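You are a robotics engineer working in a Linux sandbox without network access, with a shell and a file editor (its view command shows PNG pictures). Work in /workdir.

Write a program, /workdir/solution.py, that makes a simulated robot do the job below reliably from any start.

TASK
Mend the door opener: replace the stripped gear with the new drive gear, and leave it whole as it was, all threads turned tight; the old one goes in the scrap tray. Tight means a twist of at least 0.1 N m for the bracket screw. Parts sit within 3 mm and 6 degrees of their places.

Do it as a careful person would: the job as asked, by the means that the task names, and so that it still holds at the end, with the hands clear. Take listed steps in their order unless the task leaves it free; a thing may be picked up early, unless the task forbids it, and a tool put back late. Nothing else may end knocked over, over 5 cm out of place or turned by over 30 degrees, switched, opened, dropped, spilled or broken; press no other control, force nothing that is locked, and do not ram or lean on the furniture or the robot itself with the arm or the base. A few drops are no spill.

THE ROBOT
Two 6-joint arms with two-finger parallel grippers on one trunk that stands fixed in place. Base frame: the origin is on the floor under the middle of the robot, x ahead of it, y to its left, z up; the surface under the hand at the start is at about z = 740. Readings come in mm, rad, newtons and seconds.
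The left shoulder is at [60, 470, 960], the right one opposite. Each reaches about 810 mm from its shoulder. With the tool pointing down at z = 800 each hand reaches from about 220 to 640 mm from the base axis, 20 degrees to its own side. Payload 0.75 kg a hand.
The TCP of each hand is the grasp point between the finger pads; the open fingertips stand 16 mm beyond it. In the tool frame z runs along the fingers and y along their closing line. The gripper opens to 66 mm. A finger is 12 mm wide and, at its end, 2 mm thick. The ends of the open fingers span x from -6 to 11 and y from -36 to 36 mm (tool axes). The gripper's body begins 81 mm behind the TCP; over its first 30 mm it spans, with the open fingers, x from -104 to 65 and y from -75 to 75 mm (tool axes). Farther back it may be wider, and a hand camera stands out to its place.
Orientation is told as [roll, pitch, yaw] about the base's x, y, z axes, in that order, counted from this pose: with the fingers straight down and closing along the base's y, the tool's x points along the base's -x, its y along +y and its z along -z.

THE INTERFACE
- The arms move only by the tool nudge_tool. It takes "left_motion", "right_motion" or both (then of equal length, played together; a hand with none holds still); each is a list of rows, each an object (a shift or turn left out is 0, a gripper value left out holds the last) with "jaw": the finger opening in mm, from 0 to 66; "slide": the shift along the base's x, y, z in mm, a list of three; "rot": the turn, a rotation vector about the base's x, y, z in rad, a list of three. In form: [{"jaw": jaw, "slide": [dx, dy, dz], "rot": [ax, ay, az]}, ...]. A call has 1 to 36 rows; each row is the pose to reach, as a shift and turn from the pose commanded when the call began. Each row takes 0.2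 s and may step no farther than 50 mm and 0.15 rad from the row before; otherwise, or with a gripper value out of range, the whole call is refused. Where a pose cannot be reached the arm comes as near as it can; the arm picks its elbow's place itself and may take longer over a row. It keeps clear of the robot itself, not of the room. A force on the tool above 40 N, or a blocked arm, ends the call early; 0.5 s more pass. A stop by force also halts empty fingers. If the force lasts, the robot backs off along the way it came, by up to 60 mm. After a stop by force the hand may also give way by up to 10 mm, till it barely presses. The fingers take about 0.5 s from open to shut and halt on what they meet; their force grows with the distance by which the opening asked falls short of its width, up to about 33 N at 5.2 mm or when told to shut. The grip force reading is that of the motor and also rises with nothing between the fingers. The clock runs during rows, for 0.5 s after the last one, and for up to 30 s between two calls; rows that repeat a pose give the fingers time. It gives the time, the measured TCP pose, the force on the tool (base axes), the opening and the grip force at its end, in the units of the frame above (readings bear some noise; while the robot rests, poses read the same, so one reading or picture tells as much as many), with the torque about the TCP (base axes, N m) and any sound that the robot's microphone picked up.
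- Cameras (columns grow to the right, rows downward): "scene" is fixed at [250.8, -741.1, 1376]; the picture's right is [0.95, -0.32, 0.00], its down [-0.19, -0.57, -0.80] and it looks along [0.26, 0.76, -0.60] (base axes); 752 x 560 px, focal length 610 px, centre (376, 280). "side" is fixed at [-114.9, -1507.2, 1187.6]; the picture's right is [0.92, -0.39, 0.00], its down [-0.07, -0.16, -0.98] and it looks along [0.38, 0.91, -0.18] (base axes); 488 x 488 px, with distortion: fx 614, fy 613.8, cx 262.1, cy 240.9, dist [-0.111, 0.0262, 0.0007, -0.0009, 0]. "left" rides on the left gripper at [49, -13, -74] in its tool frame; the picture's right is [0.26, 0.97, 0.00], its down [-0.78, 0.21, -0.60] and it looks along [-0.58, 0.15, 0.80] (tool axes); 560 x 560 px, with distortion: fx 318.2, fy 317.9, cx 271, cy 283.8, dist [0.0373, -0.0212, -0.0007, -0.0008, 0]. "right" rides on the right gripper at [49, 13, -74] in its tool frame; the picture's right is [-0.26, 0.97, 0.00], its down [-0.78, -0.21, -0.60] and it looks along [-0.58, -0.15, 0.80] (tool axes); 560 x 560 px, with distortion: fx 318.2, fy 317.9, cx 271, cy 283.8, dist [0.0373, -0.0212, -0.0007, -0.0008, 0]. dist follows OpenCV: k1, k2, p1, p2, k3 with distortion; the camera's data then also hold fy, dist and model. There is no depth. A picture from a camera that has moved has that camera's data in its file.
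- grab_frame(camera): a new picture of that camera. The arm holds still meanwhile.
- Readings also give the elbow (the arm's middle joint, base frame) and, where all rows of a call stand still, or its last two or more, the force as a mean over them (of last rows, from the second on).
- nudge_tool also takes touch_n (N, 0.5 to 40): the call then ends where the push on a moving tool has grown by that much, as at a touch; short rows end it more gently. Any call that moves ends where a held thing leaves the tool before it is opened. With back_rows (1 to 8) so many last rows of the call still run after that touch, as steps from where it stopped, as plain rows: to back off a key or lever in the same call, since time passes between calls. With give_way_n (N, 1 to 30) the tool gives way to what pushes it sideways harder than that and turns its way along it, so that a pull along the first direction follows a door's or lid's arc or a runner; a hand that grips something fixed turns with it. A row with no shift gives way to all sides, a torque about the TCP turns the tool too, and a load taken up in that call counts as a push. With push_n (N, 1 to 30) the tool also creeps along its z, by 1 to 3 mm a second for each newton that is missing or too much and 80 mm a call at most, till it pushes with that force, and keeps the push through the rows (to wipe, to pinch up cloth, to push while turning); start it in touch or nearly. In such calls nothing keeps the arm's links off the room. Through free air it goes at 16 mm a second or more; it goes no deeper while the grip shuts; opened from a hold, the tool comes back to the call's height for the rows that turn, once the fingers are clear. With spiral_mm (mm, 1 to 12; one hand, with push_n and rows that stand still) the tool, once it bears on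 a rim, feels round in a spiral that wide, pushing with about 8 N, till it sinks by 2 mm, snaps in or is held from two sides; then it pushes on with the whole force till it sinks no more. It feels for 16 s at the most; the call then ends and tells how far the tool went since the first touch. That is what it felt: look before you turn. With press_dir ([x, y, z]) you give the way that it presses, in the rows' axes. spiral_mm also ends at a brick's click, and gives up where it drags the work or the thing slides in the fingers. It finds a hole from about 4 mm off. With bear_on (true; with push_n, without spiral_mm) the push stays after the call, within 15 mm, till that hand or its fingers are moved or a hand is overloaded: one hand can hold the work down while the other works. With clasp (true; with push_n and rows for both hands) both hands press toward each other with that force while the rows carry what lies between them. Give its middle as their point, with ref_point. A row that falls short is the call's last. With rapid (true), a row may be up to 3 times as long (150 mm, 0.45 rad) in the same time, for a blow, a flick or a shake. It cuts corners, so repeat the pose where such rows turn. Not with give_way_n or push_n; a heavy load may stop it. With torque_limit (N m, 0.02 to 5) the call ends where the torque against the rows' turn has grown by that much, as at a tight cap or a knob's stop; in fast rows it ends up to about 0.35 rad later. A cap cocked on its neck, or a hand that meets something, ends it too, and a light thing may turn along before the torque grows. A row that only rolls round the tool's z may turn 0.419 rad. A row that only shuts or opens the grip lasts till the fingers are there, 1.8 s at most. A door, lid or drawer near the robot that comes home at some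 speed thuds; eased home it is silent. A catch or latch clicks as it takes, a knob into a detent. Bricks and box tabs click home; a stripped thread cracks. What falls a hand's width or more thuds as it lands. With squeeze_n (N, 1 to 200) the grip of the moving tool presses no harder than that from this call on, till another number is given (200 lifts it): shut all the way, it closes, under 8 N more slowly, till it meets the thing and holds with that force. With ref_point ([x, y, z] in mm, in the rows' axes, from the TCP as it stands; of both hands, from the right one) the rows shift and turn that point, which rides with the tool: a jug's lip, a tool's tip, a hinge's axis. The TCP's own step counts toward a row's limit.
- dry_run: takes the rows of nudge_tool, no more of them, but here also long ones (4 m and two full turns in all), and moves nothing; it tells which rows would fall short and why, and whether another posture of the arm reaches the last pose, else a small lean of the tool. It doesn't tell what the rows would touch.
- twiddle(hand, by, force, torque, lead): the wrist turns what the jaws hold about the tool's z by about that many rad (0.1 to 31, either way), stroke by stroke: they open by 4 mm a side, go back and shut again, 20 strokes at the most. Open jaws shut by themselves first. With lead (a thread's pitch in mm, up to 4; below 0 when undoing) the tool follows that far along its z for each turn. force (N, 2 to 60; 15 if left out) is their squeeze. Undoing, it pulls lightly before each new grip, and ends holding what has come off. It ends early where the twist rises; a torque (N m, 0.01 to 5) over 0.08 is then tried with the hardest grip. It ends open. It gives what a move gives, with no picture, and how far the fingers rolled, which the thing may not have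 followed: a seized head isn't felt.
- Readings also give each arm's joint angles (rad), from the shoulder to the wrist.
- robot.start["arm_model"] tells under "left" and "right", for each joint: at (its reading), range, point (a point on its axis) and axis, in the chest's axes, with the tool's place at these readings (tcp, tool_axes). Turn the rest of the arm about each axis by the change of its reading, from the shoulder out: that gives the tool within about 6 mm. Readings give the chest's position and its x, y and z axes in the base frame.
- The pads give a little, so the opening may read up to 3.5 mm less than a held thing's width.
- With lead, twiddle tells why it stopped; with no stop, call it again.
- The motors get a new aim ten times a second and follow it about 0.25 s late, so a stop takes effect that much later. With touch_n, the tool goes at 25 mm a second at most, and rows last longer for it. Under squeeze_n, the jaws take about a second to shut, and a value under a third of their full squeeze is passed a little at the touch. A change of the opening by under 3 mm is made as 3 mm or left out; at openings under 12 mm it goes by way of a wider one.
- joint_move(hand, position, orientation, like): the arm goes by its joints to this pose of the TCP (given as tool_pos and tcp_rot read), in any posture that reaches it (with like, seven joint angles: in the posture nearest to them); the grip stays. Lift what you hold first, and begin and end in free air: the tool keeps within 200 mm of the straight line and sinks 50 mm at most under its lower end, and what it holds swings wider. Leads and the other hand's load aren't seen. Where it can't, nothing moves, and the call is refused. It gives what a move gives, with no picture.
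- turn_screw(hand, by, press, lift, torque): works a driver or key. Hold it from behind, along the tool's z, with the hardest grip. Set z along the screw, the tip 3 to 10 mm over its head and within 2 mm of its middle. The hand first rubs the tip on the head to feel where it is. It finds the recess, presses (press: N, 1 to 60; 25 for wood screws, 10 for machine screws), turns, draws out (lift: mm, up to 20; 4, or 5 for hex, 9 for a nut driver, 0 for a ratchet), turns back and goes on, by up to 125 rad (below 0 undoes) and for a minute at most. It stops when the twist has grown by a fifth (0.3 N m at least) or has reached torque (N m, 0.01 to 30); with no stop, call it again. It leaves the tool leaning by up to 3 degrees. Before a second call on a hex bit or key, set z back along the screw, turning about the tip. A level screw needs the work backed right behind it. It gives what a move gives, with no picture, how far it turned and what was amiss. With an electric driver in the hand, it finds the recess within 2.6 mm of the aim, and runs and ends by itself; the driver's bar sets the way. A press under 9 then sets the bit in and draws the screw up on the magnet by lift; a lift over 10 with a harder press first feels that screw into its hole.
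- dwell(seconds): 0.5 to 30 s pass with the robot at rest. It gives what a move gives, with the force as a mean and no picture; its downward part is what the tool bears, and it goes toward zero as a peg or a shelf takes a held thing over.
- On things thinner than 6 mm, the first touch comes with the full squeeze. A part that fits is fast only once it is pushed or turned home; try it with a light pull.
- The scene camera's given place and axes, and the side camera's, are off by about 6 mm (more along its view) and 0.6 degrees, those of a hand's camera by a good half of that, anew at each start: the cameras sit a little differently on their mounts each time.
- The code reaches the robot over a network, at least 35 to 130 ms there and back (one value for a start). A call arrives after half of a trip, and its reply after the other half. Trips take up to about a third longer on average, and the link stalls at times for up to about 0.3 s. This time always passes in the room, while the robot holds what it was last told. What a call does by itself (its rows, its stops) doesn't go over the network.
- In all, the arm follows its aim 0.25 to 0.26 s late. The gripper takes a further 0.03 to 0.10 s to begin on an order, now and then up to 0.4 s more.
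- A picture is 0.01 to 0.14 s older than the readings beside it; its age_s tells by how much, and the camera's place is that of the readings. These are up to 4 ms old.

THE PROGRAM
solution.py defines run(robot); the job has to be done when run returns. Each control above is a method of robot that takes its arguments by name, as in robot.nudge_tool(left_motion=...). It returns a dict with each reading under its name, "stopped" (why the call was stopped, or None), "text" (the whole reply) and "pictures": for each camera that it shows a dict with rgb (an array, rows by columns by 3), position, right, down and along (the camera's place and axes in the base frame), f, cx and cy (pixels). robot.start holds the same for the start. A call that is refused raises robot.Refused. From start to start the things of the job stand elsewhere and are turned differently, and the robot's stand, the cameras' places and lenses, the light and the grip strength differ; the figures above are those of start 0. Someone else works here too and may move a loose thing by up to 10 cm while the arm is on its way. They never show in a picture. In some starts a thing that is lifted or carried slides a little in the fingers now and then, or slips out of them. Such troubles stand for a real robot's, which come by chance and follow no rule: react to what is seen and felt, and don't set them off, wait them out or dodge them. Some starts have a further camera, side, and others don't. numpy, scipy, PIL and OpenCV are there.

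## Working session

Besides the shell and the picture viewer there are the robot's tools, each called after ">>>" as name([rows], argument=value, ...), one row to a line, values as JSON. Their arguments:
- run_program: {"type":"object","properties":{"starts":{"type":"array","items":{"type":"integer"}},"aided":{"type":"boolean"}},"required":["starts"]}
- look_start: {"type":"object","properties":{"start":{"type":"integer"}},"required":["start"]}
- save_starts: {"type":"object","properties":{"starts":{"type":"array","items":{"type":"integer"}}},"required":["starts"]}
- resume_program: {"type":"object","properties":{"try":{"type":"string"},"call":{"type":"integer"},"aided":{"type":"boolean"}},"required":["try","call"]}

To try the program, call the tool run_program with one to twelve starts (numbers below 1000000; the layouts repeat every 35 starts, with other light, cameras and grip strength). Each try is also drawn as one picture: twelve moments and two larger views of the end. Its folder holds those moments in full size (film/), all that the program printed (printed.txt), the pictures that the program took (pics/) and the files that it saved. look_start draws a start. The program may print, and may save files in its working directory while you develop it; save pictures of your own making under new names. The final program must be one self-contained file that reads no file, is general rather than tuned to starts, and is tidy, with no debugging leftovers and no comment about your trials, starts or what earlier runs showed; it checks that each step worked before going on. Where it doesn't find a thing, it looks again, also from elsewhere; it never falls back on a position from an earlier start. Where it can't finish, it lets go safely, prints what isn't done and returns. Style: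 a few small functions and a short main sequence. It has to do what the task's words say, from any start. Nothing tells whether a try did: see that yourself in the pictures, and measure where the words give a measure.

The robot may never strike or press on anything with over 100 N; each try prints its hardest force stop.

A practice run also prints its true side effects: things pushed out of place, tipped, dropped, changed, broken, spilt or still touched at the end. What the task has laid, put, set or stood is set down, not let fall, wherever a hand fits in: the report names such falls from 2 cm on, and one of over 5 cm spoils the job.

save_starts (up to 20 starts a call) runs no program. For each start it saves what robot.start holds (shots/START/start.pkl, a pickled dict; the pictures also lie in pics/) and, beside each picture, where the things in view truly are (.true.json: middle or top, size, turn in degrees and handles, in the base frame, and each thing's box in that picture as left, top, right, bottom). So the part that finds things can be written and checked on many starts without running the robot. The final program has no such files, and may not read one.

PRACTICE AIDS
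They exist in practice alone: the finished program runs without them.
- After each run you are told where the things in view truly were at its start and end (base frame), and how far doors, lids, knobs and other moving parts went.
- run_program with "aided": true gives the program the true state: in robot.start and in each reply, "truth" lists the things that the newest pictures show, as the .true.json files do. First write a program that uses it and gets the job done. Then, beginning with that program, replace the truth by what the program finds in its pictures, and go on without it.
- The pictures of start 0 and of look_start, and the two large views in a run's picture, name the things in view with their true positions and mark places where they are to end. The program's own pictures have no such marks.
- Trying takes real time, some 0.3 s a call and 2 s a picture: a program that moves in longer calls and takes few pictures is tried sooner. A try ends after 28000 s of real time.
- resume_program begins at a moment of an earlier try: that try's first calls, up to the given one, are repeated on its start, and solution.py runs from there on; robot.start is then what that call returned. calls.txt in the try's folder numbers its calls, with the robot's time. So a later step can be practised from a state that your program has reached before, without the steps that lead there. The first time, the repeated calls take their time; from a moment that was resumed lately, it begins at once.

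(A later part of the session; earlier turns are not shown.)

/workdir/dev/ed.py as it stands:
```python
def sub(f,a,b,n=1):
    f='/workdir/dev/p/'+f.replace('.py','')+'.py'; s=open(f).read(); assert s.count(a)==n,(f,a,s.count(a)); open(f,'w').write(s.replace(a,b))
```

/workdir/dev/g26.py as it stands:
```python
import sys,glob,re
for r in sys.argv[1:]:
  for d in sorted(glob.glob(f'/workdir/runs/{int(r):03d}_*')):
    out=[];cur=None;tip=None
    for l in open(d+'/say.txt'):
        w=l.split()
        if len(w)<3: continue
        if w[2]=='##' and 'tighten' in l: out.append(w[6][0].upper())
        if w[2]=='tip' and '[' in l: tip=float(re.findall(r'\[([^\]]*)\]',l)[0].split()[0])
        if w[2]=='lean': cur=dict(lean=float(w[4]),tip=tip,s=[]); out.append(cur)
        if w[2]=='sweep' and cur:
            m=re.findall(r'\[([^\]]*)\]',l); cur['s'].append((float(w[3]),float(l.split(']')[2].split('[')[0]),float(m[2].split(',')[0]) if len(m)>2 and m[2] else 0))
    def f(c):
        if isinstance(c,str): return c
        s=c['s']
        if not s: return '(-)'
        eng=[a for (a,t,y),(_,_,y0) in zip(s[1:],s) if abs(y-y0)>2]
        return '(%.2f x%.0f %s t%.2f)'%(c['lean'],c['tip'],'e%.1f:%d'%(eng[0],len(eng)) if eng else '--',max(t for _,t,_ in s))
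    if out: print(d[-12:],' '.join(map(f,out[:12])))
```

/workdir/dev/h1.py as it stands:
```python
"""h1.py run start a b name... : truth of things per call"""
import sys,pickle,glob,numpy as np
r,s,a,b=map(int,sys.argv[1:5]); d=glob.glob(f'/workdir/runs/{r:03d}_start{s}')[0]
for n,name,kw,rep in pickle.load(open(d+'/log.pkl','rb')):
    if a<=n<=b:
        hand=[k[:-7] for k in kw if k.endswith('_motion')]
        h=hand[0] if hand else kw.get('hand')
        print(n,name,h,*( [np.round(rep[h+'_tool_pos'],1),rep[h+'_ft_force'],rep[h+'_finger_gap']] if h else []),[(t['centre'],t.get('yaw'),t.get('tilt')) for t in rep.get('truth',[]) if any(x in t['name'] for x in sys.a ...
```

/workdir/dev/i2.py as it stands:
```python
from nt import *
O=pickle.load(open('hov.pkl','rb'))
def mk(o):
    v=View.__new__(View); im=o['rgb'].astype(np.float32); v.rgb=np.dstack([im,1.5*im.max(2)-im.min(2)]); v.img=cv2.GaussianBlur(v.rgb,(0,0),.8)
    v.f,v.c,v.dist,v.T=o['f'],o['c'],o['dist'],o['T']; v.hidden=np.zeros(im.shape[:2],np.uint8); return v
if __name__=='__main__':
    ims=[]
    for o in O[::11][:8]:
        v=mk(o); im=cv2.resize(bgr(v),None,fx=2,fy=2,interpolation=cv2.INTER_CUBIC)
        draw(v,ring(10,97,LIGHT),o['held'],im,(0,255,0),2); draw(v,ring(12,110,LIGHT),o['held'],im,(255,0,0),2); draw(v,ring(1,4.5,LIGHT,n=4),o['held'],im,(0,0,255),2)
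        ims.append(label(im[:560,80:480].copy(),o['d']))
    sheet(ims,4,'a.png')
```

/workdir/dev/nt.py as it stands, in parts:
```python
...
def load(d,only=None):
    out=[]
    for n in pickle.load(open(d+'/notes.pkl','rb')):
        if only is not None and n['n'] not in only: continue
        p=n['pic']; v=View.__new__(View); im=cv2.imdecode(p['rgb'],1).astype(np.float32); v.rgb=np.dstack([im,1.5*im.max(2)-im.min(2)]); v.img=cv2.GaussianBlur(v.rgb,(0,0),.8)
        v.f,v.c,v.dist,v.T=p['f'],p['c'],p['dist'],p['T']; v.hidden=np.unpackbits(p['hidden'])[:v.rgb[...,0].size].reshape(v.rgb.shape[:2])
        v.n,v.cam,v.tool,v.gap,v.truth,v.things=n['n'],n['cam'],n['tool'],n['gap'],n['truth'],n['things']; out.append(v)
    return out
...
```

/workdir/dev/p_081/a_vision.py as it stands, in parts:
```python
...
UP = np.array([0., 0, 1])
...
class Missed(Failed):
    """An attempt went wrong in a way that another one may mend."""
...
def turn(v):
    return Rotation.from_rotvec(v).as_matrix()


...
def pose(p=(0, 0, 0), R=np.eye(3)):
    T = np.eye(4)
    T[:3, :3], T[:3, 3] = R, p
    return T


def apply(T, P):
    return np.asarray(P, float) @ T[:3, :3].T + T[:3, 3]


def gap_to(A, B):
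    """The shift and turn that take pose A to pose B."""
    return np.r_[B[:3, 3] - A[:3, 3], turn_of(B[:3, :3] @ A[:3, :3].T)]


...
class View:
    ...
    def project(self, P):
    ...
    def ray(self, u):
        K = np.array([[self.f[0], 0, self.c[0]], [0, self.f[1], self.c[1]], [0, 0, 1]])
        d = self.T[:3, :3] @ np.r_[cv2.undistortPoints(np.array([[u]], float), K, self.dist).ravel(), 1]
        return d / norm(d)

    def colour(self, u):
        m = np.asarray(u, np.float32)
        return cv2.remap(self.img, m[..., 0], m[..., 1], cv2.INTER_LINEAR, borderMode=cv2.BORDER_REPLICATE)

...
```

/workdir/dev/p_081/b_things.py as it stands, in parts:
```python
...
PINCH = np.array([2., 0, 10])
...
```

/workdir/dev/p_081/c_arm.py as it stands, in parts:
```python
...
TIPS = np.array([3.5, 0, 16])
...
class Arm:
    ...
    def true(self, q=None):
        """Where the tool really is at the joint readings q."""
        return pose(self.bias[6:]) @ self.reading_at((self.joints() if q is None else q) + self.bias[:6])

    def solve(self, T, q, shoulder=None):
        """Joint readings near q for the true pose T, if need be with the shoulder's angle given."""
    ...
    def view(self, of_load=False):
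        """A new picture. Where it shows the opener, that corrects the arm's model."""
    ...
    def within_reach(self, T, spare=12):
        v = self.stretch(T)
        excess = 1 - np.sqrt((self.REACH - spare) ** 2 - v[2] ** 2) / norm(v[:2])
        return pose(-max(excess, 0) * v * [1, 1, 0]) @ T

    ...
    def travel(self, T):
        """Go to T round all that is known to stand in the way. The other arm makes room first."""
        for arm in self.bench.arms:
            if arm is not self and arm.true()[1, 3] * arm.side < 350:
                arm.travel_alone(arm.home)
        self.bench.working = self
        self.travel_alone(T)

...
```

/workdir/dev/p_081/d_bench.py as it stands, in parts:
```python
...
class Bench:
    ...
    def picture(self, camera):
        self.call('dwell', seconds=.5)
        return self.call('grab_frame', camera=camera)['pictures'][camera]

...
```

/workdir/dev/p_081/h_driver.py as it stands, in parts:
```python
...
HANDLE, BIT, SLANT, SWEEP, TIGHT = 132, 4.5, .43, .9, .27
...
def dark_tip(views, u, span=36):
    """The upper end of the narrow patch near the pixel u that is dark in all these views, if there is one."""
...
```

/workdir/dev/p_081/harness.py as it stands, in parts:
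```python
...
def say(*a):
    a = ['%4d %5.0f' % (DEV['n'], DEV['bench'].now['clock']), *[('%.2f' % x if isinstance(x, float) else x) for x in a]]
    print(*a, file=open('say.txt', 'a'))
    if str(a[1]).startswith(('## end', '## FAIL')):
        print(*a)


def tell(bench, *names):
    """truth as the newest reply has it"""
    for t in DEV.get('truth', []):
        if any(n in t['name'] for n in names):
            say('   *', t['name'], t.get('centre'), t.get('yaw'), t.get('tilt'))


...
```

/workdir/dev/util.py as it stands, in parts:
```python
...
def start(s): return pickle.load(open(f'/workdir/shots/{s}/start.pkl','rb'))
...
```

View /workdir/dev/a.png

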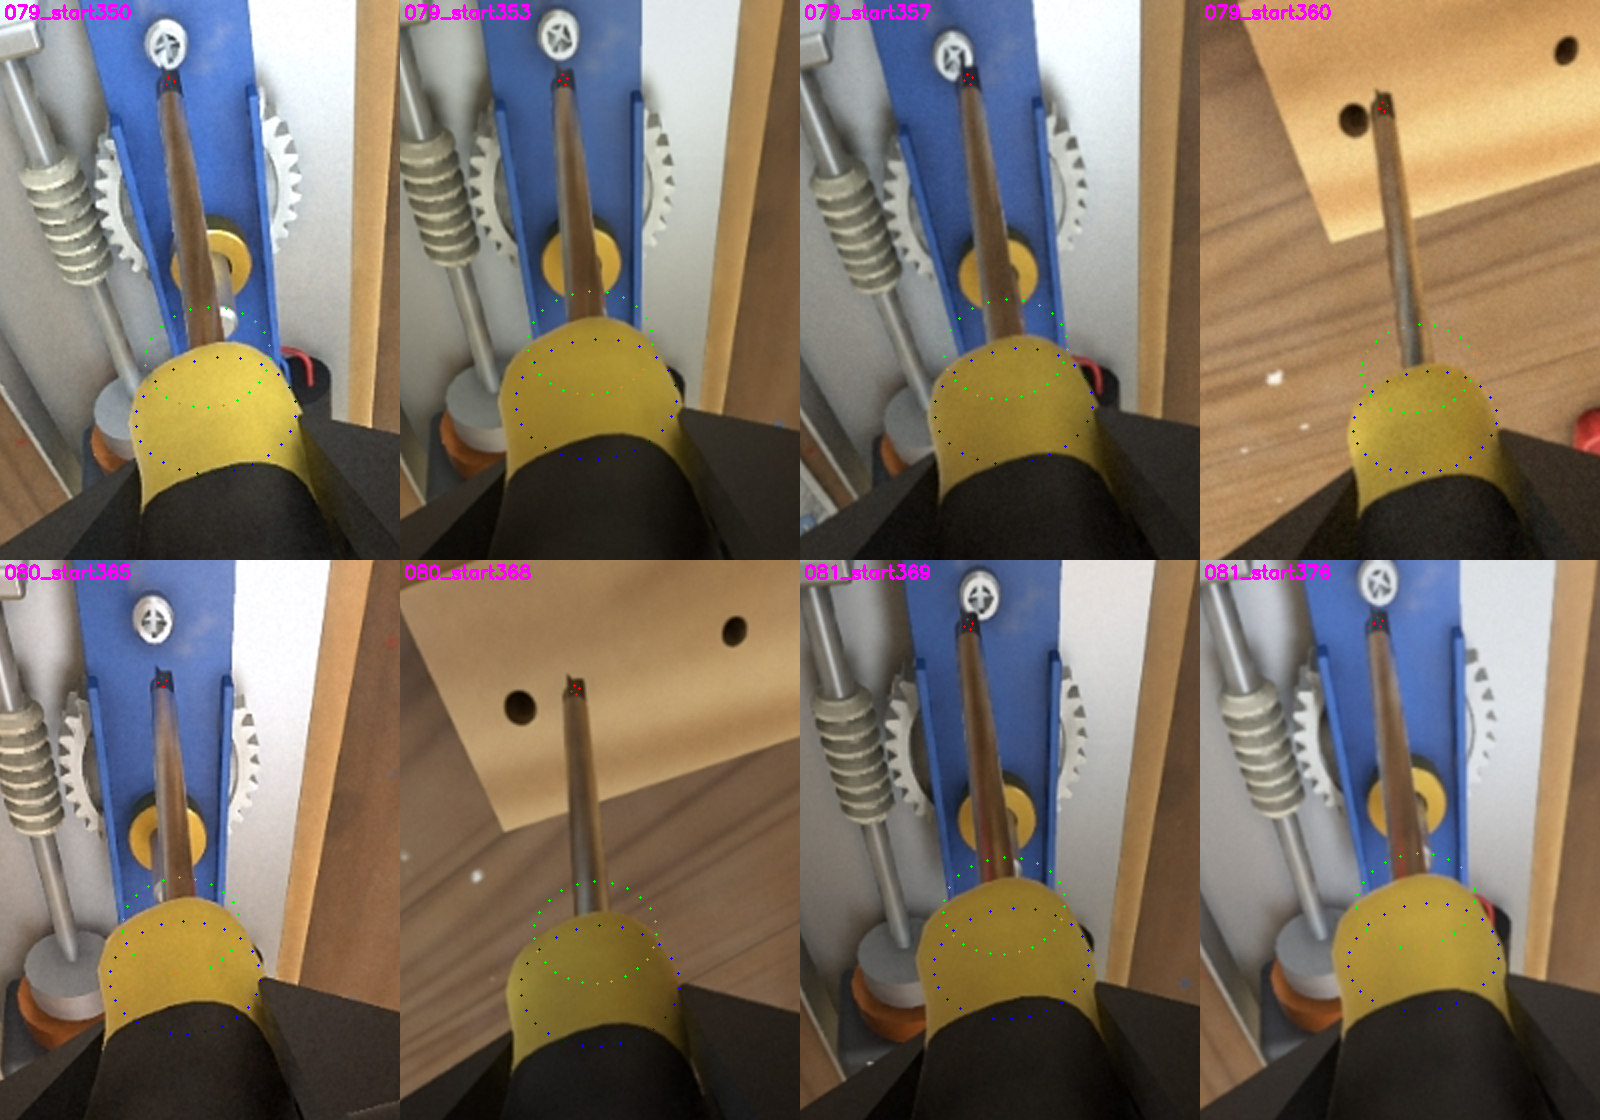

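```bash
cd /workdir/dev; cat > i3.py <<'E'
from i2 import *
def collar(view, T):
    u=view.project(apply(T,np.outer(np.arange(50,132,.25),UP)))
    y=view.colour(u[None])[0]@[.5,.5,-1,0]
    return u,y
def rows(v,T):
    a,b=v.project(apply(T,[UP*5,UP*125]))
    r=np.arange(100,280.); u=a+np.outer((r-a[1])/(b-a)[1],b-a)
    y=sum(v.colour((u+(k,0))[None])[0]@[.5,.5,-1,0] for k in (-3,0,3))/3
    g=y[4:]-y[:-4]
    return r[2+np.argmax(g)],r[2+np.argmin(g)]
last=None; D=[]
for o in O:
    v=mk(o); r=rows(v,o['was']); x=o['held'][0,3]
    if last and last[0]==o['d'] and abs(o['was'][0,3]-last[2])<.01:
        D.append((x-last[2],r[0]-last[1][0],r[1]-last[1][1]))
        if abs(D[-1][0])>2 or abs(D[-1][1])>3 or abs(D[-1][2])>3: print(o['d'],o['n'],np.round(D[-1],1),r)
    last=o['d'],r,x
D=np.array(D); print(len(D)); 
for k in (1,2):
    s=D[:,0]@D[:,k]/(D[:,0]@D[:,0]); print(s,np.std(D[:,k]/s-D[:,0]),np.median(abs(D[:,k]/s-D[:,0])))
E
python3 i3.py
```

```text
079_start353 751 [-3.8  0.  -4. ] (np.float64(159.0), np.float64(217.0))
079_start354 767 [-2.  1.  0.] (np.float64(181.0), np.float64(235.0))
079_start361 763 [-6.2 -2.  -7. ] (np.float64(176.0), np.float64(232.0))
080_start365 746 [ 2.4 -2.   1. ] (np.float64(168.0), np.float64(222.0))
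080_start365 784 [2.5 0.  1. ] (np.float64(168.0), np.float64(223.0))
080_start368 765 [-3.5 -1.  -3. ] (np.float64(176.0), np.float64(237.0))
080_start368 817 [-6.3  0.  -5. ] (np.float64(176.0), np.float64(232.0))
080_start371 843 [ 2.3 -1.   1. ] (np.float64(174.0), np.float64(233.0))
080_start371 890 [4. 0. 2.] (np.float64(174.0), np.float64(235.0))
080_start372 781 [ 2.5 -1.   1. ] (np.float64(165.0), np.float64(222.0))
081_start374 789 [-2.6  0.  -2. ] (np.float64(166.0), np.float64(218.0))
081_start375 802 [-3.2 -2.  -4. ] (np.float64(176.0), np.float64(235.0))
081_start376 840 [-2.2  0.  -1. ] (np.float64(158.0), np.float64(214.0))
081_start377 766 [2.3 0.  2. ] (np.float64(157.0), np.float64(219.0))
081_start380 741 [-2.4 -1.  -3. ] (np.float64(156.0), np.float64(214.0))
081_start381 871 [-4.8 -1.  -5. ] (np.float64(161.0), np.float64(215.0))
081_start384 764 [ 1.2 -4.  -3. ] (np.float64(148.0), np.float64(205.0))
081_start384 811 [ 9.6 -7.   3. ] (np.float64(141.0), np.float64(208.0))
73
-0.17232665086633694 5.800035995907455 3.774199811697949
0.6622489861964881 1.352398653424285 0.8578586937444754
```

```bash
cd /workdir/dev; cat > i4.py <<'E'
from i2 import *
def length(v,T):
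    a,b=v.project(apply(T,[UP*5,UP*125]))
    r=np.arange(100,280.,.25); u=a+np.outer((r-a[1])/(b-a)[1],b-a)
    y=sum(v.colour((u+(k,0))[None])[0]@[.5,.5,-1,0] for k in (-3,0,3))/3
    g=y[12:]-y[:-12]
    i,j=6+np.argmax(g),6+np.argmin(g)
    return norm(v.ray(u[i])-v.ray(u[j]))*318, u[i],u[j]
R=[]
for o in O:
    v=mk(o); L,a,b=length(v,o['was']); R.append((o['held'][0,3],L,a[1],b[1],v.f[0]))
R=np.array(R)
A=np.c_[R[:,1],np.ones(len(R))]; c=np.linalg.lstsq(A,R[:,0],rcond=None)[0]; print(c,np.std(A@c-R[:,0]),np.std(R[:,0]))
print(R[:,4].min(),R[:,4].max())
D=np.array([R[k]-R[k-1] for k in range(1,len(O)) if O[k]['d']==O[k-1]['d'] and abs(O[k]['was'][0,3]-R[k-1,0])<.01])
s=D[:,0]@D[:,1]/(D[:,0]@D[:,0]); print(s,np.std(D[:,1]/s-D[:,0]),np.abs(D[:,1]/s-D[:,0]).max(),np.std(D[:,0]))
print(np.sort(R[:,0]).round())
E
python3 i4.py
```

```text
[ 0.44 31.73] 3.0047394378362275 3.237393181797266
318.2 318.2
0.7161445607865289 0.7842480348338587 1.7964852933188598 2.193175236715199
[44. 48. 48. 49. 49. 50. 50. 50. 51. 51. 51. 51. 51. 51. 51. 51. 52. 52. 52. 52. 52. 53. 53. 53. 53. 53. 53. 53. 53. 53. 53. 53. 53. 53. 53. 54. 54. 54. 54. 54. 54. 54. 54. 54. 54. 54. 54. 55. 55. 55. 55. 55. 55. 55.
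 55. 55. 55. 55. 55. 55. 55. 56. 56. 56. 56. 56. 56. 56. 56. 56. 56. 56. 57. 57. 57. 57. 57. 57. 57. 57. 57. 57. 57. 57. 58. 58. 58. 58. 58. 58. 58. 59. 59. 59. 59. 59. 59. 59. 59. 59. 60. 60. 61. 61. 66.]
```

```bash
cd /workdir/dev; python3 - <<'E'
from ed import sub
sub('h_driver','''def hover(arm, T):
    """Hold the screwdriver at the pose T and note how it sits in the fingers. Gives the last view."""
    driver, views = arm.load, []
    for shift in (14, 0, -14, 0):
        arm.travel(arm.within_reach(T @ pose((abs(shift) / 2, shift, abs(shift))) @ inv(driver.held), 2))
        views.append(arm.view())
        now, eye = arm.true() @ driver.held, views[-1].T[:3, 3]
        pinch, bit = apply(arm.true(), (2, 0, 0)), apply(now, UP * BIT)
        u = None if shift else dark_tip(views, views[-1].project(bit))
        if u is not None:
            ray = views[-1].ray(u)
            axis = pinch - eye - ray * ((bit - eye) @ now[:3, 2]) / (ray @ now[:3, 2])
            driver.held = inv(arm.true()) @ pose(pinch, turn(np.cross(now[:3, 2], axis / norm(axis)))) @ pose(-pinch) @ now
            say('tip', driver.held[:3, 3], (arm.true() @ driver.held)[:3, 3]); tell(arm.bench, 'screwdriver')  #D
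            return views[-1]
    raise Missed('the tip of the screwdriver was not seen')
''','''def collar_length(view, T):
    """The yellow collar's length in the picture: it grows as the screwdriver slants in the fingers."""
    u = np.linspace(*view.project(apply(T, [UP * 60, UP * HANDLE])), 800)
    yellowness = view.colour(u + np.array([[[-3, 0]], [[0, 0]], [[3, 0]]])).sum(0) @ [.5, .5, -1, 0]
    rise = yellowness[12:] - yellowness[:-12]
    return norm(view.ray(u[rise.argmax()]) - view.ray(u[rise.argmin()]))


def sight_tip(arm, views):
    """Note how the screwdriver sits in the fingers: roughly by its collar, then by its tip if that is in the picture."""
    driver, view, tool = arm.load, views[-1], arm.true()
    was, driver.collar = driver.collar, collar_length(view, tool @ driver.held)
    driver.held = about(PINCH, [0, 4 * (driver.collar - (was or driver.collar)), 0]) @ driver.held
    say('collar', driver.collar, driver.held[:3, 3])  #D
    now, eye = tool @ driver.held, view.T[:3, 3]
    pinch, bit = apply(tool, PINCH), apply(now, UP * BIT)
    u = dark_tip(views, view.project(bit))
    if u is None:
        return view.project(bit)[1] < 10
    axis = pinch - eye - view.ray(u) * ((bit - eye) @ now[:3, 2]) / (view.ray(u) @ now[:3, 2])
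    driver.held = inv(tool) @ about(pinch, np.cross((pinch - bit) / norm(pinch - bit), axis / norm(axis))) @ now
    say('tip', driver.held[:3, 3], (arm.true() @ driver.held)[:3, 3]); tell(arm.bench, 'screwdriver')  #D
    return True


def hover(arm, T):
    """Hold the screwdriver at the pose T, having seen it against more than one background. Gives the last view."""
    views = []
    for shift in (14, 0, -14, 0):
        arm.travel(arm.within_reach(T @ pose((abs(shift) / 2, shift, abs(shift))) @ inv(arm.load.held), 2))
        views.append(arm.view())
        if not shift and sight_tip(arm, views):
            return views[-1]
    raise Missed('the tip of the screwdriver was not seen')
''')
sub('a_vision','''def raised(T, dz):''','''def about(p, v):
    """The turn v about the point p."""
    return pose(p, turn(v)) @ pose(-p)


def raised(T, dz):''')
E
grep -n "pose(-" p/*.py | cut -c1-190; python3 g26.py 79 80 81
```

```text
p/a_vision.py:62:    return pose(p, turn(v)) @ pose(-p)
p/a_vision.py:284:            T = pose(c + d[:3], turn(d[3:])) @ pose(-c) @ T
p/a_vision.py:303:        poses.append(pose(eye, turn(np.cross(view.ray(middle), view.ray(middle + best)))) @ pose(-eye) @ T)
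p/b_things.py:52:                T = patch @ level((0, 0, 0), yaw) @ pose(-self.mark)
p/b_things.py:72:        return [pose(UP * max(self.pinch, 4 if self.fell else -9), pointing(yaw, sign * tilt)) @ pose(-PINCH)
p/c_arm.py:96:        q = self.joints_at(pose(-self.bias[6:]) @ T, q + self.bias[:6]) - self.bias[:6]
p/c_arm.py:168:        return pose(-max(excess, 0) * v * [1, 1, 0]) @ T
p/c_arm.py:276:            steps.append(gap_to(self.aim, pose(wrist - UP * sink, swing) @ pose(-wrist) @ T))
p/f_carry.py:74:        guess = tool @ pose(PINCH + UP * slide, turn([0, swing, 0])) @ pose(-PINCH) @ part.held
p/g_screws.py:10:    T = next((T for T in poses if norm(arm.stretch(T @ pose(-UP * TIPS))) < 584), poses[-1])
p/g_screws.py:11:    return T @ level((0, 0, 0), angle) @ pose(-TIPS)
079_start350 R (0.00 x53 e0.5:4 t0.33) L (0.00 x54 e-0.1:9 t0.11) (0.00 x55 e0.6:7 t0.41)
079_start351 R (0.00 x56 e-0.4:3 t0.41) L (0.00 x57 e-0.4:4 t0.38)
079_start352 R (0.00 x55 e0.5:4 t0.30) L (0.17 x56 e-0.1:4 t0.32)
079_start353 R (0.00 x56 e0.0:3 t0.33) L (0.18 x53 e0.5:5 t0.37)
079_start354 R (0.00 x53 e0.2:5 t0.37) L (0.06 x51 e0.6:4 t0.34)
079_start355 R (0.00 x57 e0.1:4 t0.42) L (0.00 x57 e-0.5:4 t0.43)
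079_start356 R (0.00 x54 e0.7:5 t0.42) L (0.00 x55 e-0.2:4 t0.33)
079_start357 R (0.00 x54 e-0.8:4 t0.41) L (0.00 x55 e-0.1:2 t0.08) (0.00 x53 e-0.4:6 t0.10) (0.00 x52 e0.6:7 t0.35)
079_start358 R (0.00 x58 e0.5:4 t0.40) L (0.18 x58 e-0.8:5 t0.41) (0.18 x58 e0.2:1 t0.42)
079_start360 R (0.00 x54 e0.5:5 t0.37) L (0.00 x54 e0.5:5 t0.38)
079_start361 R (0.00 x56 -- t0.14) (0.00 x50 e-0.1:5 t0.45) L (0.00 x51 e0.0:5 t0.42)
080_start363 R (0.00 x59 e0.2:5 t0.40) L (0.00 x59 e-0.3:4 t0.42)
080_start364 R (0.00 x56 e0.3:5 t0.34) L (0.17 x55 e-0.3:6 t0.45)
080_start365 R (0.00 x48 e0.6:11 t0.42) L (0.12 x50 e-0.2:3 t0.32)
080_start366 R (0.00 x51 e0.1:4 t0.35) L (0.00 x49 e0.3:3 t0.36)
080_start367 R (0.00 x55 e0.3:5 t0.40) L (0.10 x55 e-0.4:3 t0.30)
080_start368 R (0.00 x54 e0.5:6 t0.43) L (0.00 x51 e-0.3:4 t0.30)
080_start371 R (0.00 x55 e-0.1:5 t0.42) L (0.00 x57 e-0.1:5 t0.39)
080_start372 R (0.00 x57 e0.2:4 t0.41) L (0.00 x56 e0.8:5 t0.39)
080_start373 R (0.00 x53 e-0.6:5 t0.49) L (0.00 x52 e-0.5:4 t0.41)
081_start369 R (0.00 x57 e0.8:5 t0.37) L (0.11 x58 e0.2:4 t0.30)
081_start374 R (0.00 x51 e0.5:6 t0.43) L (0.00 x51 e-0.3:6 t0.38)
081_start375 R (0.00 x58 e0.5:5 t0.41) L (0.00 x54 e0.6:6 t0.45)
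081_start376 R (0.00 x59 e0.6:7 t0.42) L (0.02 x59 e0.8:14 t0.32)
081_start377 R (0.00 x58 e-1.0:3 t0.34) L (0.00 x61 e0.8:4 t0.33)
081_start378 R (0.00 x54 e-0.1:5 t0.40) L (0.00 x53 e-0.1:5 t0.40)
081_start379 R (0.00 x55 e0.2:5 t0.36) L (0.00 x53 e0.8:14 t0.35)
081_start380 R (0.00 x57 e0.3:5 t0.45) L (0.00 x55 e0.1:5 t0.38)
081_start381 R (0.00 x53 e0.5:5 t0.38) L (0.00 x54 e-0.2:4 t0.45)
081_start382 R (0.00 x56 e-0.4:5 t0.47) L (0.17 x57 e0.0:5 t0.31)
081_start383 R (0.00 x55 e0.8:17 t0.36) L (0.24 x55 e-0.3:2 t0.16) (0.23 x56 e-0.4:3 t0.31)
081_start384 R (0.00 x53 e-0.1:4 t0.36) L (0.16 x55 e-0.6:1 t0.07) (0.16 x56 -- t0.11) (0.11 x66 e-0.6:5 t0.42)
```

```bash
cd /workdir/dev; python3 - <<'E'
from ed import sub
sub('h_driver','[0, 4 * (driver.collar','[0, 3.7 * (driver.collar')
sub('h_driver','arm.load, driver.places, driver.T = driver, [driver.T], None','arm.load, driver.places, driver.T, driver.collar = driver, [driver.T], None, None')
sub('h_driver','SLANT) > .13','SLANT) > .11')
sub('a_vision','pose(eye, turn(np.cross(view.ray(middle), view.ray(middle + best)))) @ pose(-eye) @ T','about(eye, np.cross(view.ray(middle), view.ray(middle + best))) @ T')
sub('a_vision','T = pose(c + d[:3], turn(d[3:])) @ pose(-c) @ T','T = pose(d[:3]) @ about(c, d[3:]) @ T')
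sub('f_carry','tool @ pose(PINCH + UP * slide, turn([0, swing, 0])) @ pose(-PINCH) @ part.held','tool @ pose(UP * slide) @ about(PINCH, [0, swing, 0]) @ part.held')
sub('c_arm','''            swing = turn(np.cross(apply(T, TIPS) - wrist, apply(self.aim, TIPS) - wrist) / 216 ** 2)
            steps.append(gap_to(self.aim, pose(wrist - UP * sink, swing) @ pose(-wrist) @ T))''','''            swing = np.cross(apply(T, TIPS) - wrist, apply(self.aim, TIPS) - wrist) / 216 ** 2
            steps.append(gap_to(self.aim, raised(about(wrist, swing) @ T, -sink)))''')
sub('harness',"'misses', 'fell')","'misses', 'fell', 'askew', 'collar')")
E
cat mp.py | head -50; sed -n '/## 5/,/## 6/p' ../runs/081_start374/say.txt | cut -c1-210
```

```text
"""mp.py [last=N] [from=RUN:START:STEP|cCALL] [x=extra] [final] [only=0,1,2] [drop=STEP,ROWMIN,ROWMAX,SEED,ZMIN]"""
import zlib,sys,pickle,base64,glob,re
o=dict(a.split('=') if '=' in a else (a,1) for a in sys.argv[1:]); state=None
src='\n\n'.join(open(f).read().rstrip('\n')+'\n' for f in sorted(glob.glob('/workdir/dev/p/[a-y]_*.py')))
if 'final' in o:
    src=''.join(l for l in src.splitlines(True) if not l.rstrip().endswith('#D'))+'\n\n'+open('/workdir/dev/p/z_run.py').read()
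else:
    if 'from' in o:
        r,st,k=o['from'].split(':'); d=glob.glob(f'/workdir/runs/{int(r):03d}_start{st}')[0]
        n,s=[(n,s) for n,s in pickle.load(open(d+'/states.pkl','rb')).items() if (n==int(k[1:]) if k[0]=='c' else pickle.loads(zlib.decompress(s))[0]==int(k))][0]
        state=base64.b64encode(s if k[0]!='c' and 'step' not in o else zlib.compress(pickle.dumps((int(o.get('step',-1)),*pickle.loads(zlib.decompress(s))[1:])))).decode(); print('resume',d.split('/')[-1],'call',n)
    if 'x' in o: src+='\n\n'+open(f"/workdir/dev/{o['x']}.py").read()
    src+=open('/workdir/dev/p/harness.py').read()+f"\nSTATE = {state!r}\nLAST = {o.get('last',99)}\nONLY = [{o.get('only','')}]\nDROP = [{o.get('drop','')}]\n"
open(o.get('out','/workdir/solution.py'),'w').write(src); compile(src,'s','exec')
 283   461 ## 5 take off the bracket
 283   461 choose bracket right cost 10.28 tilt 0.00 [396. -52. 812.] 0.67 23 [267.  56. 758.] 0.35 11
 284   463   route right [ 400. -110.  862.] [array([ 400., -110.,  878.]), array([399., -94., 885.]), array([396., -53., 896.])] [396. -50. 889.]
 290   473   locate right [-0.35 -0.7  -0.18] [-0.13  0.08 -0.01] 0.57 [0.38 0.29 0.2 ]
 290   473 spot on shaft bracket [-0.46 -0.53  0.64] [0.27 0.15 2.11] 0.85
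 290   473    * bearing bracket [400.0, -40.0, 818.0] -88.00 0
 290   473    * bracket screw [399.0, 18.0, 817.0] -66.00 6
 290   473    * bracket screw [400.0, -98.0, 817.0] -74.00 0
 294   480 pinched bracket [-0.35  0.58  1.26] 39.4 [-2.7 -4.   0.9]
 295   482    ease [ -0.54   0.72 -66.06] [ 4.7  5.5 -8.8]
 296   484    ease [ -0.08   0.48 -57.61] [ 6.   8.2 -6.7]
 297   486    ease [ -0.8    0.66 -51.52] [ 4.7  6.4 -9. ]
 298   488    ease [ -0.4    0.44 -42.37] [ 6.2  9.3 -7.1]
 299   490    ease [ -0.17   1.28 -32.69] [ 7.2  9.9 -5.5]
 300   492    ease [ -1.13  -0.77 -25.35] [ 2.4  3.  -5.3]
 301   494    ease [ -1.52  -1.5  -18.28] [ 0.3  2.1 -7.1]
 302   496    ease [ -1.32  -1.07 -10.3 ] [ 5.9  7.  -4.9]
 303   497    ease [-0.89 -0.83 -2.92] [ 4.5  7.6 -3.8]
 303   497   route right [395. -51. 890.] [array([395., -51., 898.]), array([378., -26., 904.]), array([356.,   7., 887.]), array([345.,  24., 874.])] [323.  56. 810.]
 308   506 peek [  0.8  -55.13   2.82] -0.53
 310   507   locate right [0. 0. 0.] [ 0. -0. -0.] 0.00 [2.47 2.26 3.75]
 310   507 spot sprocket [2.43 0.82 1.06] [ 0.05 -0.13 -4.79] 0.87
 310   507    * chain sprocket [273.0, 68.0, 748.0] -74.00 0
 310   507   route right [323.  56. 807.] [array([323.,  56., 815.]), array([302.,  57., 811.])] [270.  59. 796.]
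 311   509 STOPPED stopped in row 2 (right hand): the force on the tool passed its limit at 40 N (the readings are from after the stop); the commanded pose is now the measured one [314.41  38.91 785.2 ] 39.4
 312   509 MISSED the right arm was stopped on its way
 312   509 choose bracket right cost 3.69 tilt 0.00 [270.  57. 759.] 0.35 14
 312   509   route right [315.  39. 785.] [array([319.,  33., 806.]), array([324.,  27., 819.])] [324.  27. 811.]
 315   513 peek [ 29.98 -55.74  -0.19] -0.31
 317   514   locate right [0. 0. 0.] [ 0. -0. -0.] 0.00 [1.7  1.16 1.8 ]
 317   514 spot sprocket [-0.58 -0.84 -0.08] [-0.06 -0.12  0.  ] 0.82
 317   514    * chain sprocket [273.0, 68.0, 748.0] -74.00 0
 317   514   route right [325.  27. 811.] [array([316.,  32., 816.]), array([288.,  48., 809.])] [269.  58. 796.]
 322   520   locate right [0. 0. 0.] [ 0. -0. -0.] 0.00 [2.49 1.51 2.15]
 322   520 in hand bracket [ 0.65  0.02 -0.91] [ 0.09  0.14 -0.89] 0.93 at [269.04  54.3  789.63] 39.4
 322   520    * bearing bracket [272.0, 67.0, 794.0] -91.00 0
 322   520    * bracket screw [275.0, 125.0, 787.0] -69.00 0
 322   520    * bracket screw [271.0, 9.0, 787.0] -77.00 0
 323   522    ease [ 0.55  1.13 19.33] [-1.3 -4.6 -0.4]
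 324   524    ease [ 0.98  3.04 10.28] [0.4 0.5 0.3]
 325   526    ease [0.7  2.06 0.2 ] [-0.7 -0.9  5. ]
 326   527 pressed [ 0.83  2.52 -0.09] [3.5 7.7 9.2]
 326   527    * bearing bracket [274.0, 70.0, 763.0] -92.00 0
 326   527    * bracket screw [277.0, 129.0, 756.0] -69.00 0
 326   527    * bracket screw [272.0, 13.0, 756.0] -78.00 0
 330   532   locate right [-1.64  0.04 -0.52] [0.02 0.04 0.04] 0.80 [0.47 0.85 0.77]
 330   532 spot bracket [-0.54  2.54 -0.73] [-0.08  0.12 -0.16] 0.94
 330   532    * bearing bracket [274.0, 70.0, 763.0] -92.00 0
 330   532    * bracket screw [277.0, 128.0, 756.0] -69.00 0
 330   532    * bracket screw [272.0, 13.0, 756.0] -78.00 0
 330   532 ## 6 put the stripped gear in the tray
```

```bash
cd /workdir/dev; cat g18.py; python3 g18.py 81 374 304 315 right; python3 h1.py 81 374 307 313 bracket; python3 - <<'E'
import pickle,numpy as np
for n,name,kw,r in pickle.load(open('../runs/081_start374/log.pkl','rb')):
    if n in (308,311): print(n,[np.round(x['slide']+x['rot'],2).tolist() for x in kw['right_motion']]); print(r['text'][:900])
E
```

```text
from nt import *
np.set_printoptions(precision=3,suppress=True,linewidth=200)
r,s,a,b=map(int,sys.argv[1:5]); h=sys.argv[5]
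for n,B in benches(rundir(r,s)):
    if a<=n<=b:
        arm=getattr(B,h); q=arm.joints(); qa=arm.joints_at(arm.aim,q)
        print(n,'q',q,'q-aim',q-qa,'stretch true %.0f aim %.0f'%(norm(arm.stretch(arm.true())),norm(arm.stretch(arm.aim))))
print(arm.sag,arm.bias,arm.points,arm.axes,arm.zero)
304 q [ 0.913  0.791  0.89  -0.033  1.492 -0.681] q-aim [-0.     0.042  0.007  0.     0.004  0.002] stretch true 558 aim 571
305 q [ 0.963  0.833  0.798 -0.031  1.538 -0.628] q-aim [-0.003  0.008  0.02   0.    -0.005 -0.005] stretch true 567 aim 580
306 q [ 1.03   0.934  0.663 -0.033  1.569 -0.55 ] q-aim [-0.001  0.018  0.006 -0.003  0.005  0.001] stretch true 578 aim 590
307 q [ 1.065  0.974  0.621 -0.033  1.56  -0.522] q-aim [ 0.002  0.021 -0.002 -0.005  0.009 -0.007] stretch true 581 aim 592
308 q [ 1.119  1.182  0.431 -0.033  1.539 -0.445] q-aim [-0.001  0.017  0.011 -0.005 -0.001 -0.003] stretch true 590 aim 602
309 q [ 1.119  1.182  0.429 -0.033  1.539 -0.445] q-aim [-0.001  0.018  0.009 -0.005 -0.    -0.003] stretch true 591 aim 602
310 q [ 1.119  1.182  0.429 -0.033  1.539 -0.445] q-aim [-0.001  0.018  0.009 -0.005 -0.    -0.003] stretch true 591 aim 602
311 q [ 1.119  1.129  0.609 -0.035  1.468 -0.445] q-aim [ 0.002  0.03   0.006 -0.002  0.003 -0.   ] stretch true 581 aim 593
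312 q [ 1.119  1.129  0.609 -0.035  1.466 -0.445] q-aim [ 0.002  0.031  0.002 -0.002  0.004 -0.   ] stretch true 581 aim 593
313 q [ 1.103  1.051  0.705 -0.033  1.426 -0.459] q-aim [ 0.     0.053 -0.005 -0.002  0.008 -0.002] stretch true 574 aim 586
314 q [ 1.093  0.984  0.785 -0.031  1.382 -0.468] q-aim [ 0.002  0.056 -0.011 -0.003  0.013  0.002] stretch true 567 aim 579
315 q [ 1.093  0.984  0.81  -0.03   1.353 -0.468] q-aim [-0.003  0.029 -0.001  0.     0.004 -0.001] stretch true 565 aim 578
[ 0.     0.035  0.001 -0.002  0.005 -0.001] [ -0.006  -0.013   0.022   0.031  -0.015   0.014  -1.937 -10.79   -0.72 ] [[  59.8 -470.1  911.8]
 [  59.8 -470.1  959.9]
 [ 131.3 -382.2 1244. ]
 [ 257.4 -227.  1241.9]
 [ 320.5 -149.5 1240.8]
 [ 319.5 -150.7 1136.1]] [[ 0.     0.     1.   ]
 [-0.776  0.631  0.   ]
 [-0.776  0.631  0.   ]
 [ 0.631  0.776 -0.011]
 [-0.776  0.631  0.   ]
 [-0.01  -0.012 -1.   ]] [0.888 0.183 1.398 0.    1.575 0.885]
307 nudge_tool right [346.9  33.  872.5] [-7.2, -13.7, -2.4] 39.4 [([345.0, 31.0, 871.0], -90.0, 1), ([346.0, 90.0, 862.0], -67.0, 1), ([345.0, -26.0, 864.0], -75.0, 1)]  
308 nudge_tool right [326.9  65.1 806.6] [-6.5, -13.7, -1.5] 39.4 [([326.0, 63.0, 805.0], -91.0, 1), ([328.0, 121.0, 796.0], -68.0, 1), ([324.0, 6.0, 798.0], -77.0, 1)]  
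309 dwell None [([326.0, 63.0, 805.0], -91.0, 1), ([328.0, 122.0, 796.0], -68.0, 1), ([324.0, 6.0, 798.0], -77.0, 1)]  
310 grab_frame None [([326.0, 63.0, 805.0], -91.0, 1), ([328.0, 122.0, 796.0], -68.0, 1), ([324.0, 6.0, 798.0], -77.0, 1)]  
311 nudge_tool right [319.   48.8 784.9] [-4.9, -10.4, -1.0] 39.4 [([318.0, 47.0, 783.0], -91.0, 4), ([320.0, 105.0, 772.0], -68.0, 4), ([316.0, -11.0, 779.0], -77.0, 4)]  stopped in row 2 (right hand): the force on the tool passed 
312 joint_move right [319.1  49.  784.9] [-0.9, -3.4, -2.9] 39.4 [([318.0, 47.0, 783.0], -91.0, 3), ([320.0, 105.0, 772.0], -68.0, 3), ([316.0, -11.0, 779.0], -77.0, 3)]  
313 nudge_tool right [326.4  42.  803.3] [7.6, 17.2, -5.2] 39.4 [([325.0, 40.0, 801.0], -91.0, 2), ([327.0, 98.0, 792.0], -68.0, 2), ([324.0, -17.0, 796.0], -77.0, 2)]  
308 [[-4.06, 6.81, -11.76, -0.0, -0.0, 0.0], [-7.41, 12.51, -22.23, 0.0, -0.0, 0.0], [-14.12, 23.83, -43.16, 0.0, -0.0, -0.0], [-19.03, 31.33, -57.82, 0.01, -0.0, -0.01], [-20.69, 33.42, -62.43, 0.0, -0.0, -0.01], [-21.25, 34.28, -64.1, 0.0, -0.0, -0.01], [-21.25, 34.28, -64.1, 0.0, -0.0, -0.01]]
clock: 505.7
left_tool_pos: [295.2, 402.4, 1066.3]
left_tcp_rot: [-0.129, -0.033, 0.023]
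left_ft_force: [-0.6, 0.0, 0.0]
left_moment: [0.02, 0.01, 0.0]
left_finger_gap: 29.9
left_gripper_force: 0.0
left_joint angles: [0.183, -0.421, 0.0, 1.97, 0.119, 1.532, 0.201]
left_elbow: [-7.1, 482.0, 1258.0]
right_tool_pos: [326.9, 65.1, 806.6]
right_tcp_rot: [-0.026, 0.023, 1.566]
right_ft_force: [-6.5, -13.7, -1.5]
right_moment: [0.18, -0.06, 0.01]
right_finger_gap: 39.4
right_gripper_force: 33.0
right_joint angles: [1.119, 1.182, 0.0, 0.431, -0.033, 1.539, -0.445]
right_elbow: [191.0, -199.8, 1018.9]
right joints allow a turn about the tool's z of: [3.491, -2.618]
chest position: [-0.2, -0.1, 959.9]
chest axes: [[1.0, 0.0, 0.0], [0.0, 1.0, 0.0], [0.0, 0.0, 1.0]]
311 [[-1.34, -7.88, 21.94, 0.02, -0.01, 0.0], [-1.34, -7.88, 21.94, 0.02, -0.01, 0.0]]
clock: 508.6
left_tool_pos: [295.2, 402.4, 1066.3]
left_tcp_rot: [-0.129, -0.033, 0.023]
left_ft_force: [-0.7, -0.1, -0.1]
left_moment: [-0.03, -0.02, 0.01]
left_finger_gap: 29.9
left_gripper_force: 0.1
left_joint angles: [0.183, -0.421, 0.0, 1.97, 0.119, 1.532, 0.201]
left_elbow: [-7.1, 482.0, 1258.0]
right_tool_pos: [319.0, 48.8, 784.9]
right_tcp_rot: [-0.003, 0.071, 1.567]
right_ft_force: [-4.9, -10.4, -1.0]
right_moment: [0.17, -0.05, 0.0]
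right_finger_gap: 39.4
right_gripper_force: 32.9
right_joint angles: [1.119, 1.129, 0.0, 0.609, -0.035, 1.468, -0.445]
right_elbow: [188.9, -203.0, 1033.9]
right joints allow a turn about the tool's z of: [3.491, -2.618]
chest position: [-0.2, -0.1, 959.9]
chest axes: [[1.0, 0.0, 0.0], [0.0, 1.0, 0.0], [0.0, 0.0, 1.0]]
stops so far: 1, the hardest at 40 N
stopped in row 2 (right hand): the force on the tool passed its limit at 40 N (the readings ar
```

```bash
cd /workdir/dev; python3 - <<'E'
from ed import sub
sub('c_arm','''        n = int(max(1, np.ceil(norm(gap_to(now, T)[:3]) / step), np.ceil(norm(gap_to(now, half)[3:]) / .055)))
''','''        bend = abs(self.solve(T, start)[2] - start[2])
        n = 1 + int(max(norm(gap_to(now, T)[:3]) / step, norm(gap_to(now, half)[3:]) / .055, bend / .06))
''')
E
python3 sm.py 81; sed -n '/## 6/,/## 7/p' ../runs/081_start369/say.txt | cut -c1-200 | head -50
```

```text
081_start369 ## end 17 rocks 5:2 6:8 sweeps 2
    [6] 352 STOP True [432.64 45.02 900.33] 28.9; [6] 355 STOP True [428.77 42.45 895.61] 28.9; [13] 818 the screwdriver block was not seen x2; [14] 863 SLIP; [14] 864 the sprocket is not in the hand
081_start374 ## end 17 rocks 8:2 sweeps 2
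    [5] 311 FORCE; [5] 312 the right arm was stopped on its way
081_start375 ## end 17 rocks 6:1 sweeps 2
    [7] 434 the new gear does not go down
081_start376 ## end 17 rocks 6:6 sweeps 2
    [7] 425 the new gear does not go down; [9] 628 FORCE; [10] 741 FORCE
081_start377 ## end 17 rocks  sweeps 2
081_start378 ## end 17 rocks 5:2 8:3 sweeps 2
    [9] 605 FORCE
081_start379 ## end 17 rocks 5:1 6:6 sweeps 2
    [10] 696 FORCE
081_start380 ## end 17 rocks  sweeps 2
081_start381 ## end 17 rocks 6:7 sweeps 2
    [7] 441 SLIP; [7] 442 the left arm was stopped on its way; [9] 666 FORCE
081_start382 ## end 17 rocks 1:1 sweeps 2
081_start383 ## end 17 rocks 8:1 sweeps 3
081_start384 ## FAILED in rocks 6:2 sweeps 4
    [13] 859 the tip of the screwdriver was not seen x7; [13]  Failed: the tip of the screwdriver was not seen
 331   552 ## 6 put the stripped gear in the tray
 331   552 choose stripped gear right cost 43.48 tilt 20.05 [436.  46. 774.] -0.00 12 [ 569. -136.  744.] 0.39 18
 332   553   route left [286. -17. 804.] [] [ 300.  400. 1060.]
 333   557   route right [ 298. -403. 1066.] [] [435.  45. 891.]
 336   563   locate right [0.05 0.11 0.04] [ 0.05  0.05 -0.11] 0.73 [0.23 0.21 0.21]
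 336   563 spot on shaft stripped gear [-0.36  0.1  -0.08] [-0.01 -0.02 -0.  ] 0.77
 336   563    * stripped gear [450.0, 60.0, 789.0] -90.00 0
 341   572 pinched stripped gear [0.55 1.22 0.39] 28.9 [-4.8 -6.8  3.9]
 342   574    ease [  0.1    0.28 -94.85] [ 8.1 12.3 -5.2]
 343   576    ease [ -0.01   0.44 -83.24] [ 5.9  9.  -4.8]
 344   578    ease [  0.18   0.49 -76.76] [ 5.6  7.7 -8. ]
 345   580    ease [  0.06   0.29 -71.26] [ 6.3 10.  -8.5]
 346   582    ease [  0.06   0.64 -64.06] [ 7.   7.7 -8. ]
 347   584    ease [  0.17   0.47 -56.58] [ 5.3  5.6 -6.2]
 348   586    ease [ -0.03   0.59 -50.17] [ 6.1  7.9 -8.6]
 349   588    ease [  0.06   0.56 -42.17] [ 3.3  5.9 -6.9]
 350   590    ease [  0.08   0.92 -29.36] [ 0.   1.2 -5. ]
 351   592    ease [ -1.54  -1.84 -25.91] [-1.  -0.3 -3.6]
 352   593 STOPPED True [432.64  45.02 900.33] 28.9
 353   594     rock [-2.66 -0.56 -5.54] [-1.8 -2.9  1.1]
 354   596    ease [ -3.57  -2.28 -17.59] [ 4.1  5.3 -2.5]
 355   597 STOPPED True [428.77  42.45 895.61] 28.9
 356   598     rock [ -6.45  -3.14 -18.89] [ 3.8  5.7 -1. ]
 357   600    ease [ -0.76  -0.63 -10.06] [ 8.1 11.1 -1.1]
 358   602    ease [-1.4  -1.86  1.85] [-3.5 -6.  -0.6]
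 358   602   route right [433.  43. 912.] [] [ 487. -112.  931.]
 359   606 peek [28.51 80.59 -0.04] -0.83
 361   607   locate right [ 1.14 -1.    2.99] [-0.09 -0.29  0.01] 0.70 [0.77 0.54 1.34]
 361   607 spot scrap tray [ 7.82 -4.07 -3.08] [ 0.06  0.16 -0.18] 0.90
 361   607    * scrap tray inside None -8.00 None
 361   607    * scrap tray [586.0, -123.0, 754.0] -98.00 0
 361   607   route right [ 488. -112.  934.] [array([ 508., -119.,  929.]), array([ 528., -126.,  900.])] [ 576. -142.  808.]
 366   614   locate right [-0.  0.  0.] [ 0. -0.  0.] 0.00 [1.75 1.73 3.86]
 366   614 in hand stripped gear [-0.26 -0.08  0.31] [-0.03 -1.27  0.01] 0.92 at [ 575.   -140.34  772.26] 28.9
 366   614    * stripped gear [589.0, -126.0, 784.0] -90.00 2
 370   619    ease [-0.29 -0.42 22.46] [3.  1.7 1.7]
 371   621    ease [ 0.6  -0.02  7.79] [-3.1 -2.1  3. ]
 372   623    ease [3.35 2.61 6.36] [-11.5  -6.9  11.3]
 373   627     rock [3.87 5.29 6.09] [-6.8 -3.7  8.5]
 374   629    ease [3.49 4.79 6.19] [-7.7 -4.2  8.3]
 375   633     rock [4.45 2.68 6.07] [-7.4 -4.3  7.9]
 376   635    ease [4.85 2.85 6.07] [1.8 0.7 9.3]
 377   639     rock [4.17 3.99 6.28] [-6.9 -4.5  7.8]
 378   641    ease [4.65 4.07 6.27] [-1.8 -0.4  8.3]
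 379   645     rock [3.85 2.37 6.07] [-7.1 -4.3  9. ]
 380   647    ease [4.24 2.49 6.05] [-9.8 -5.9  9.2]
 381   651     rock [4.24 3.45 6.26] [-8.1 -4.   7.7]
 382   653    ease [4.78 3.58 6.19] [-1.5 -0.5  8.2]
 383   657     rock [3.06 2.87 6.26] [-8.3 -4.1  8.4]
 383   657 pressed [3.06 2.87 6.26] [-8.3 -4.1  8.4]
```

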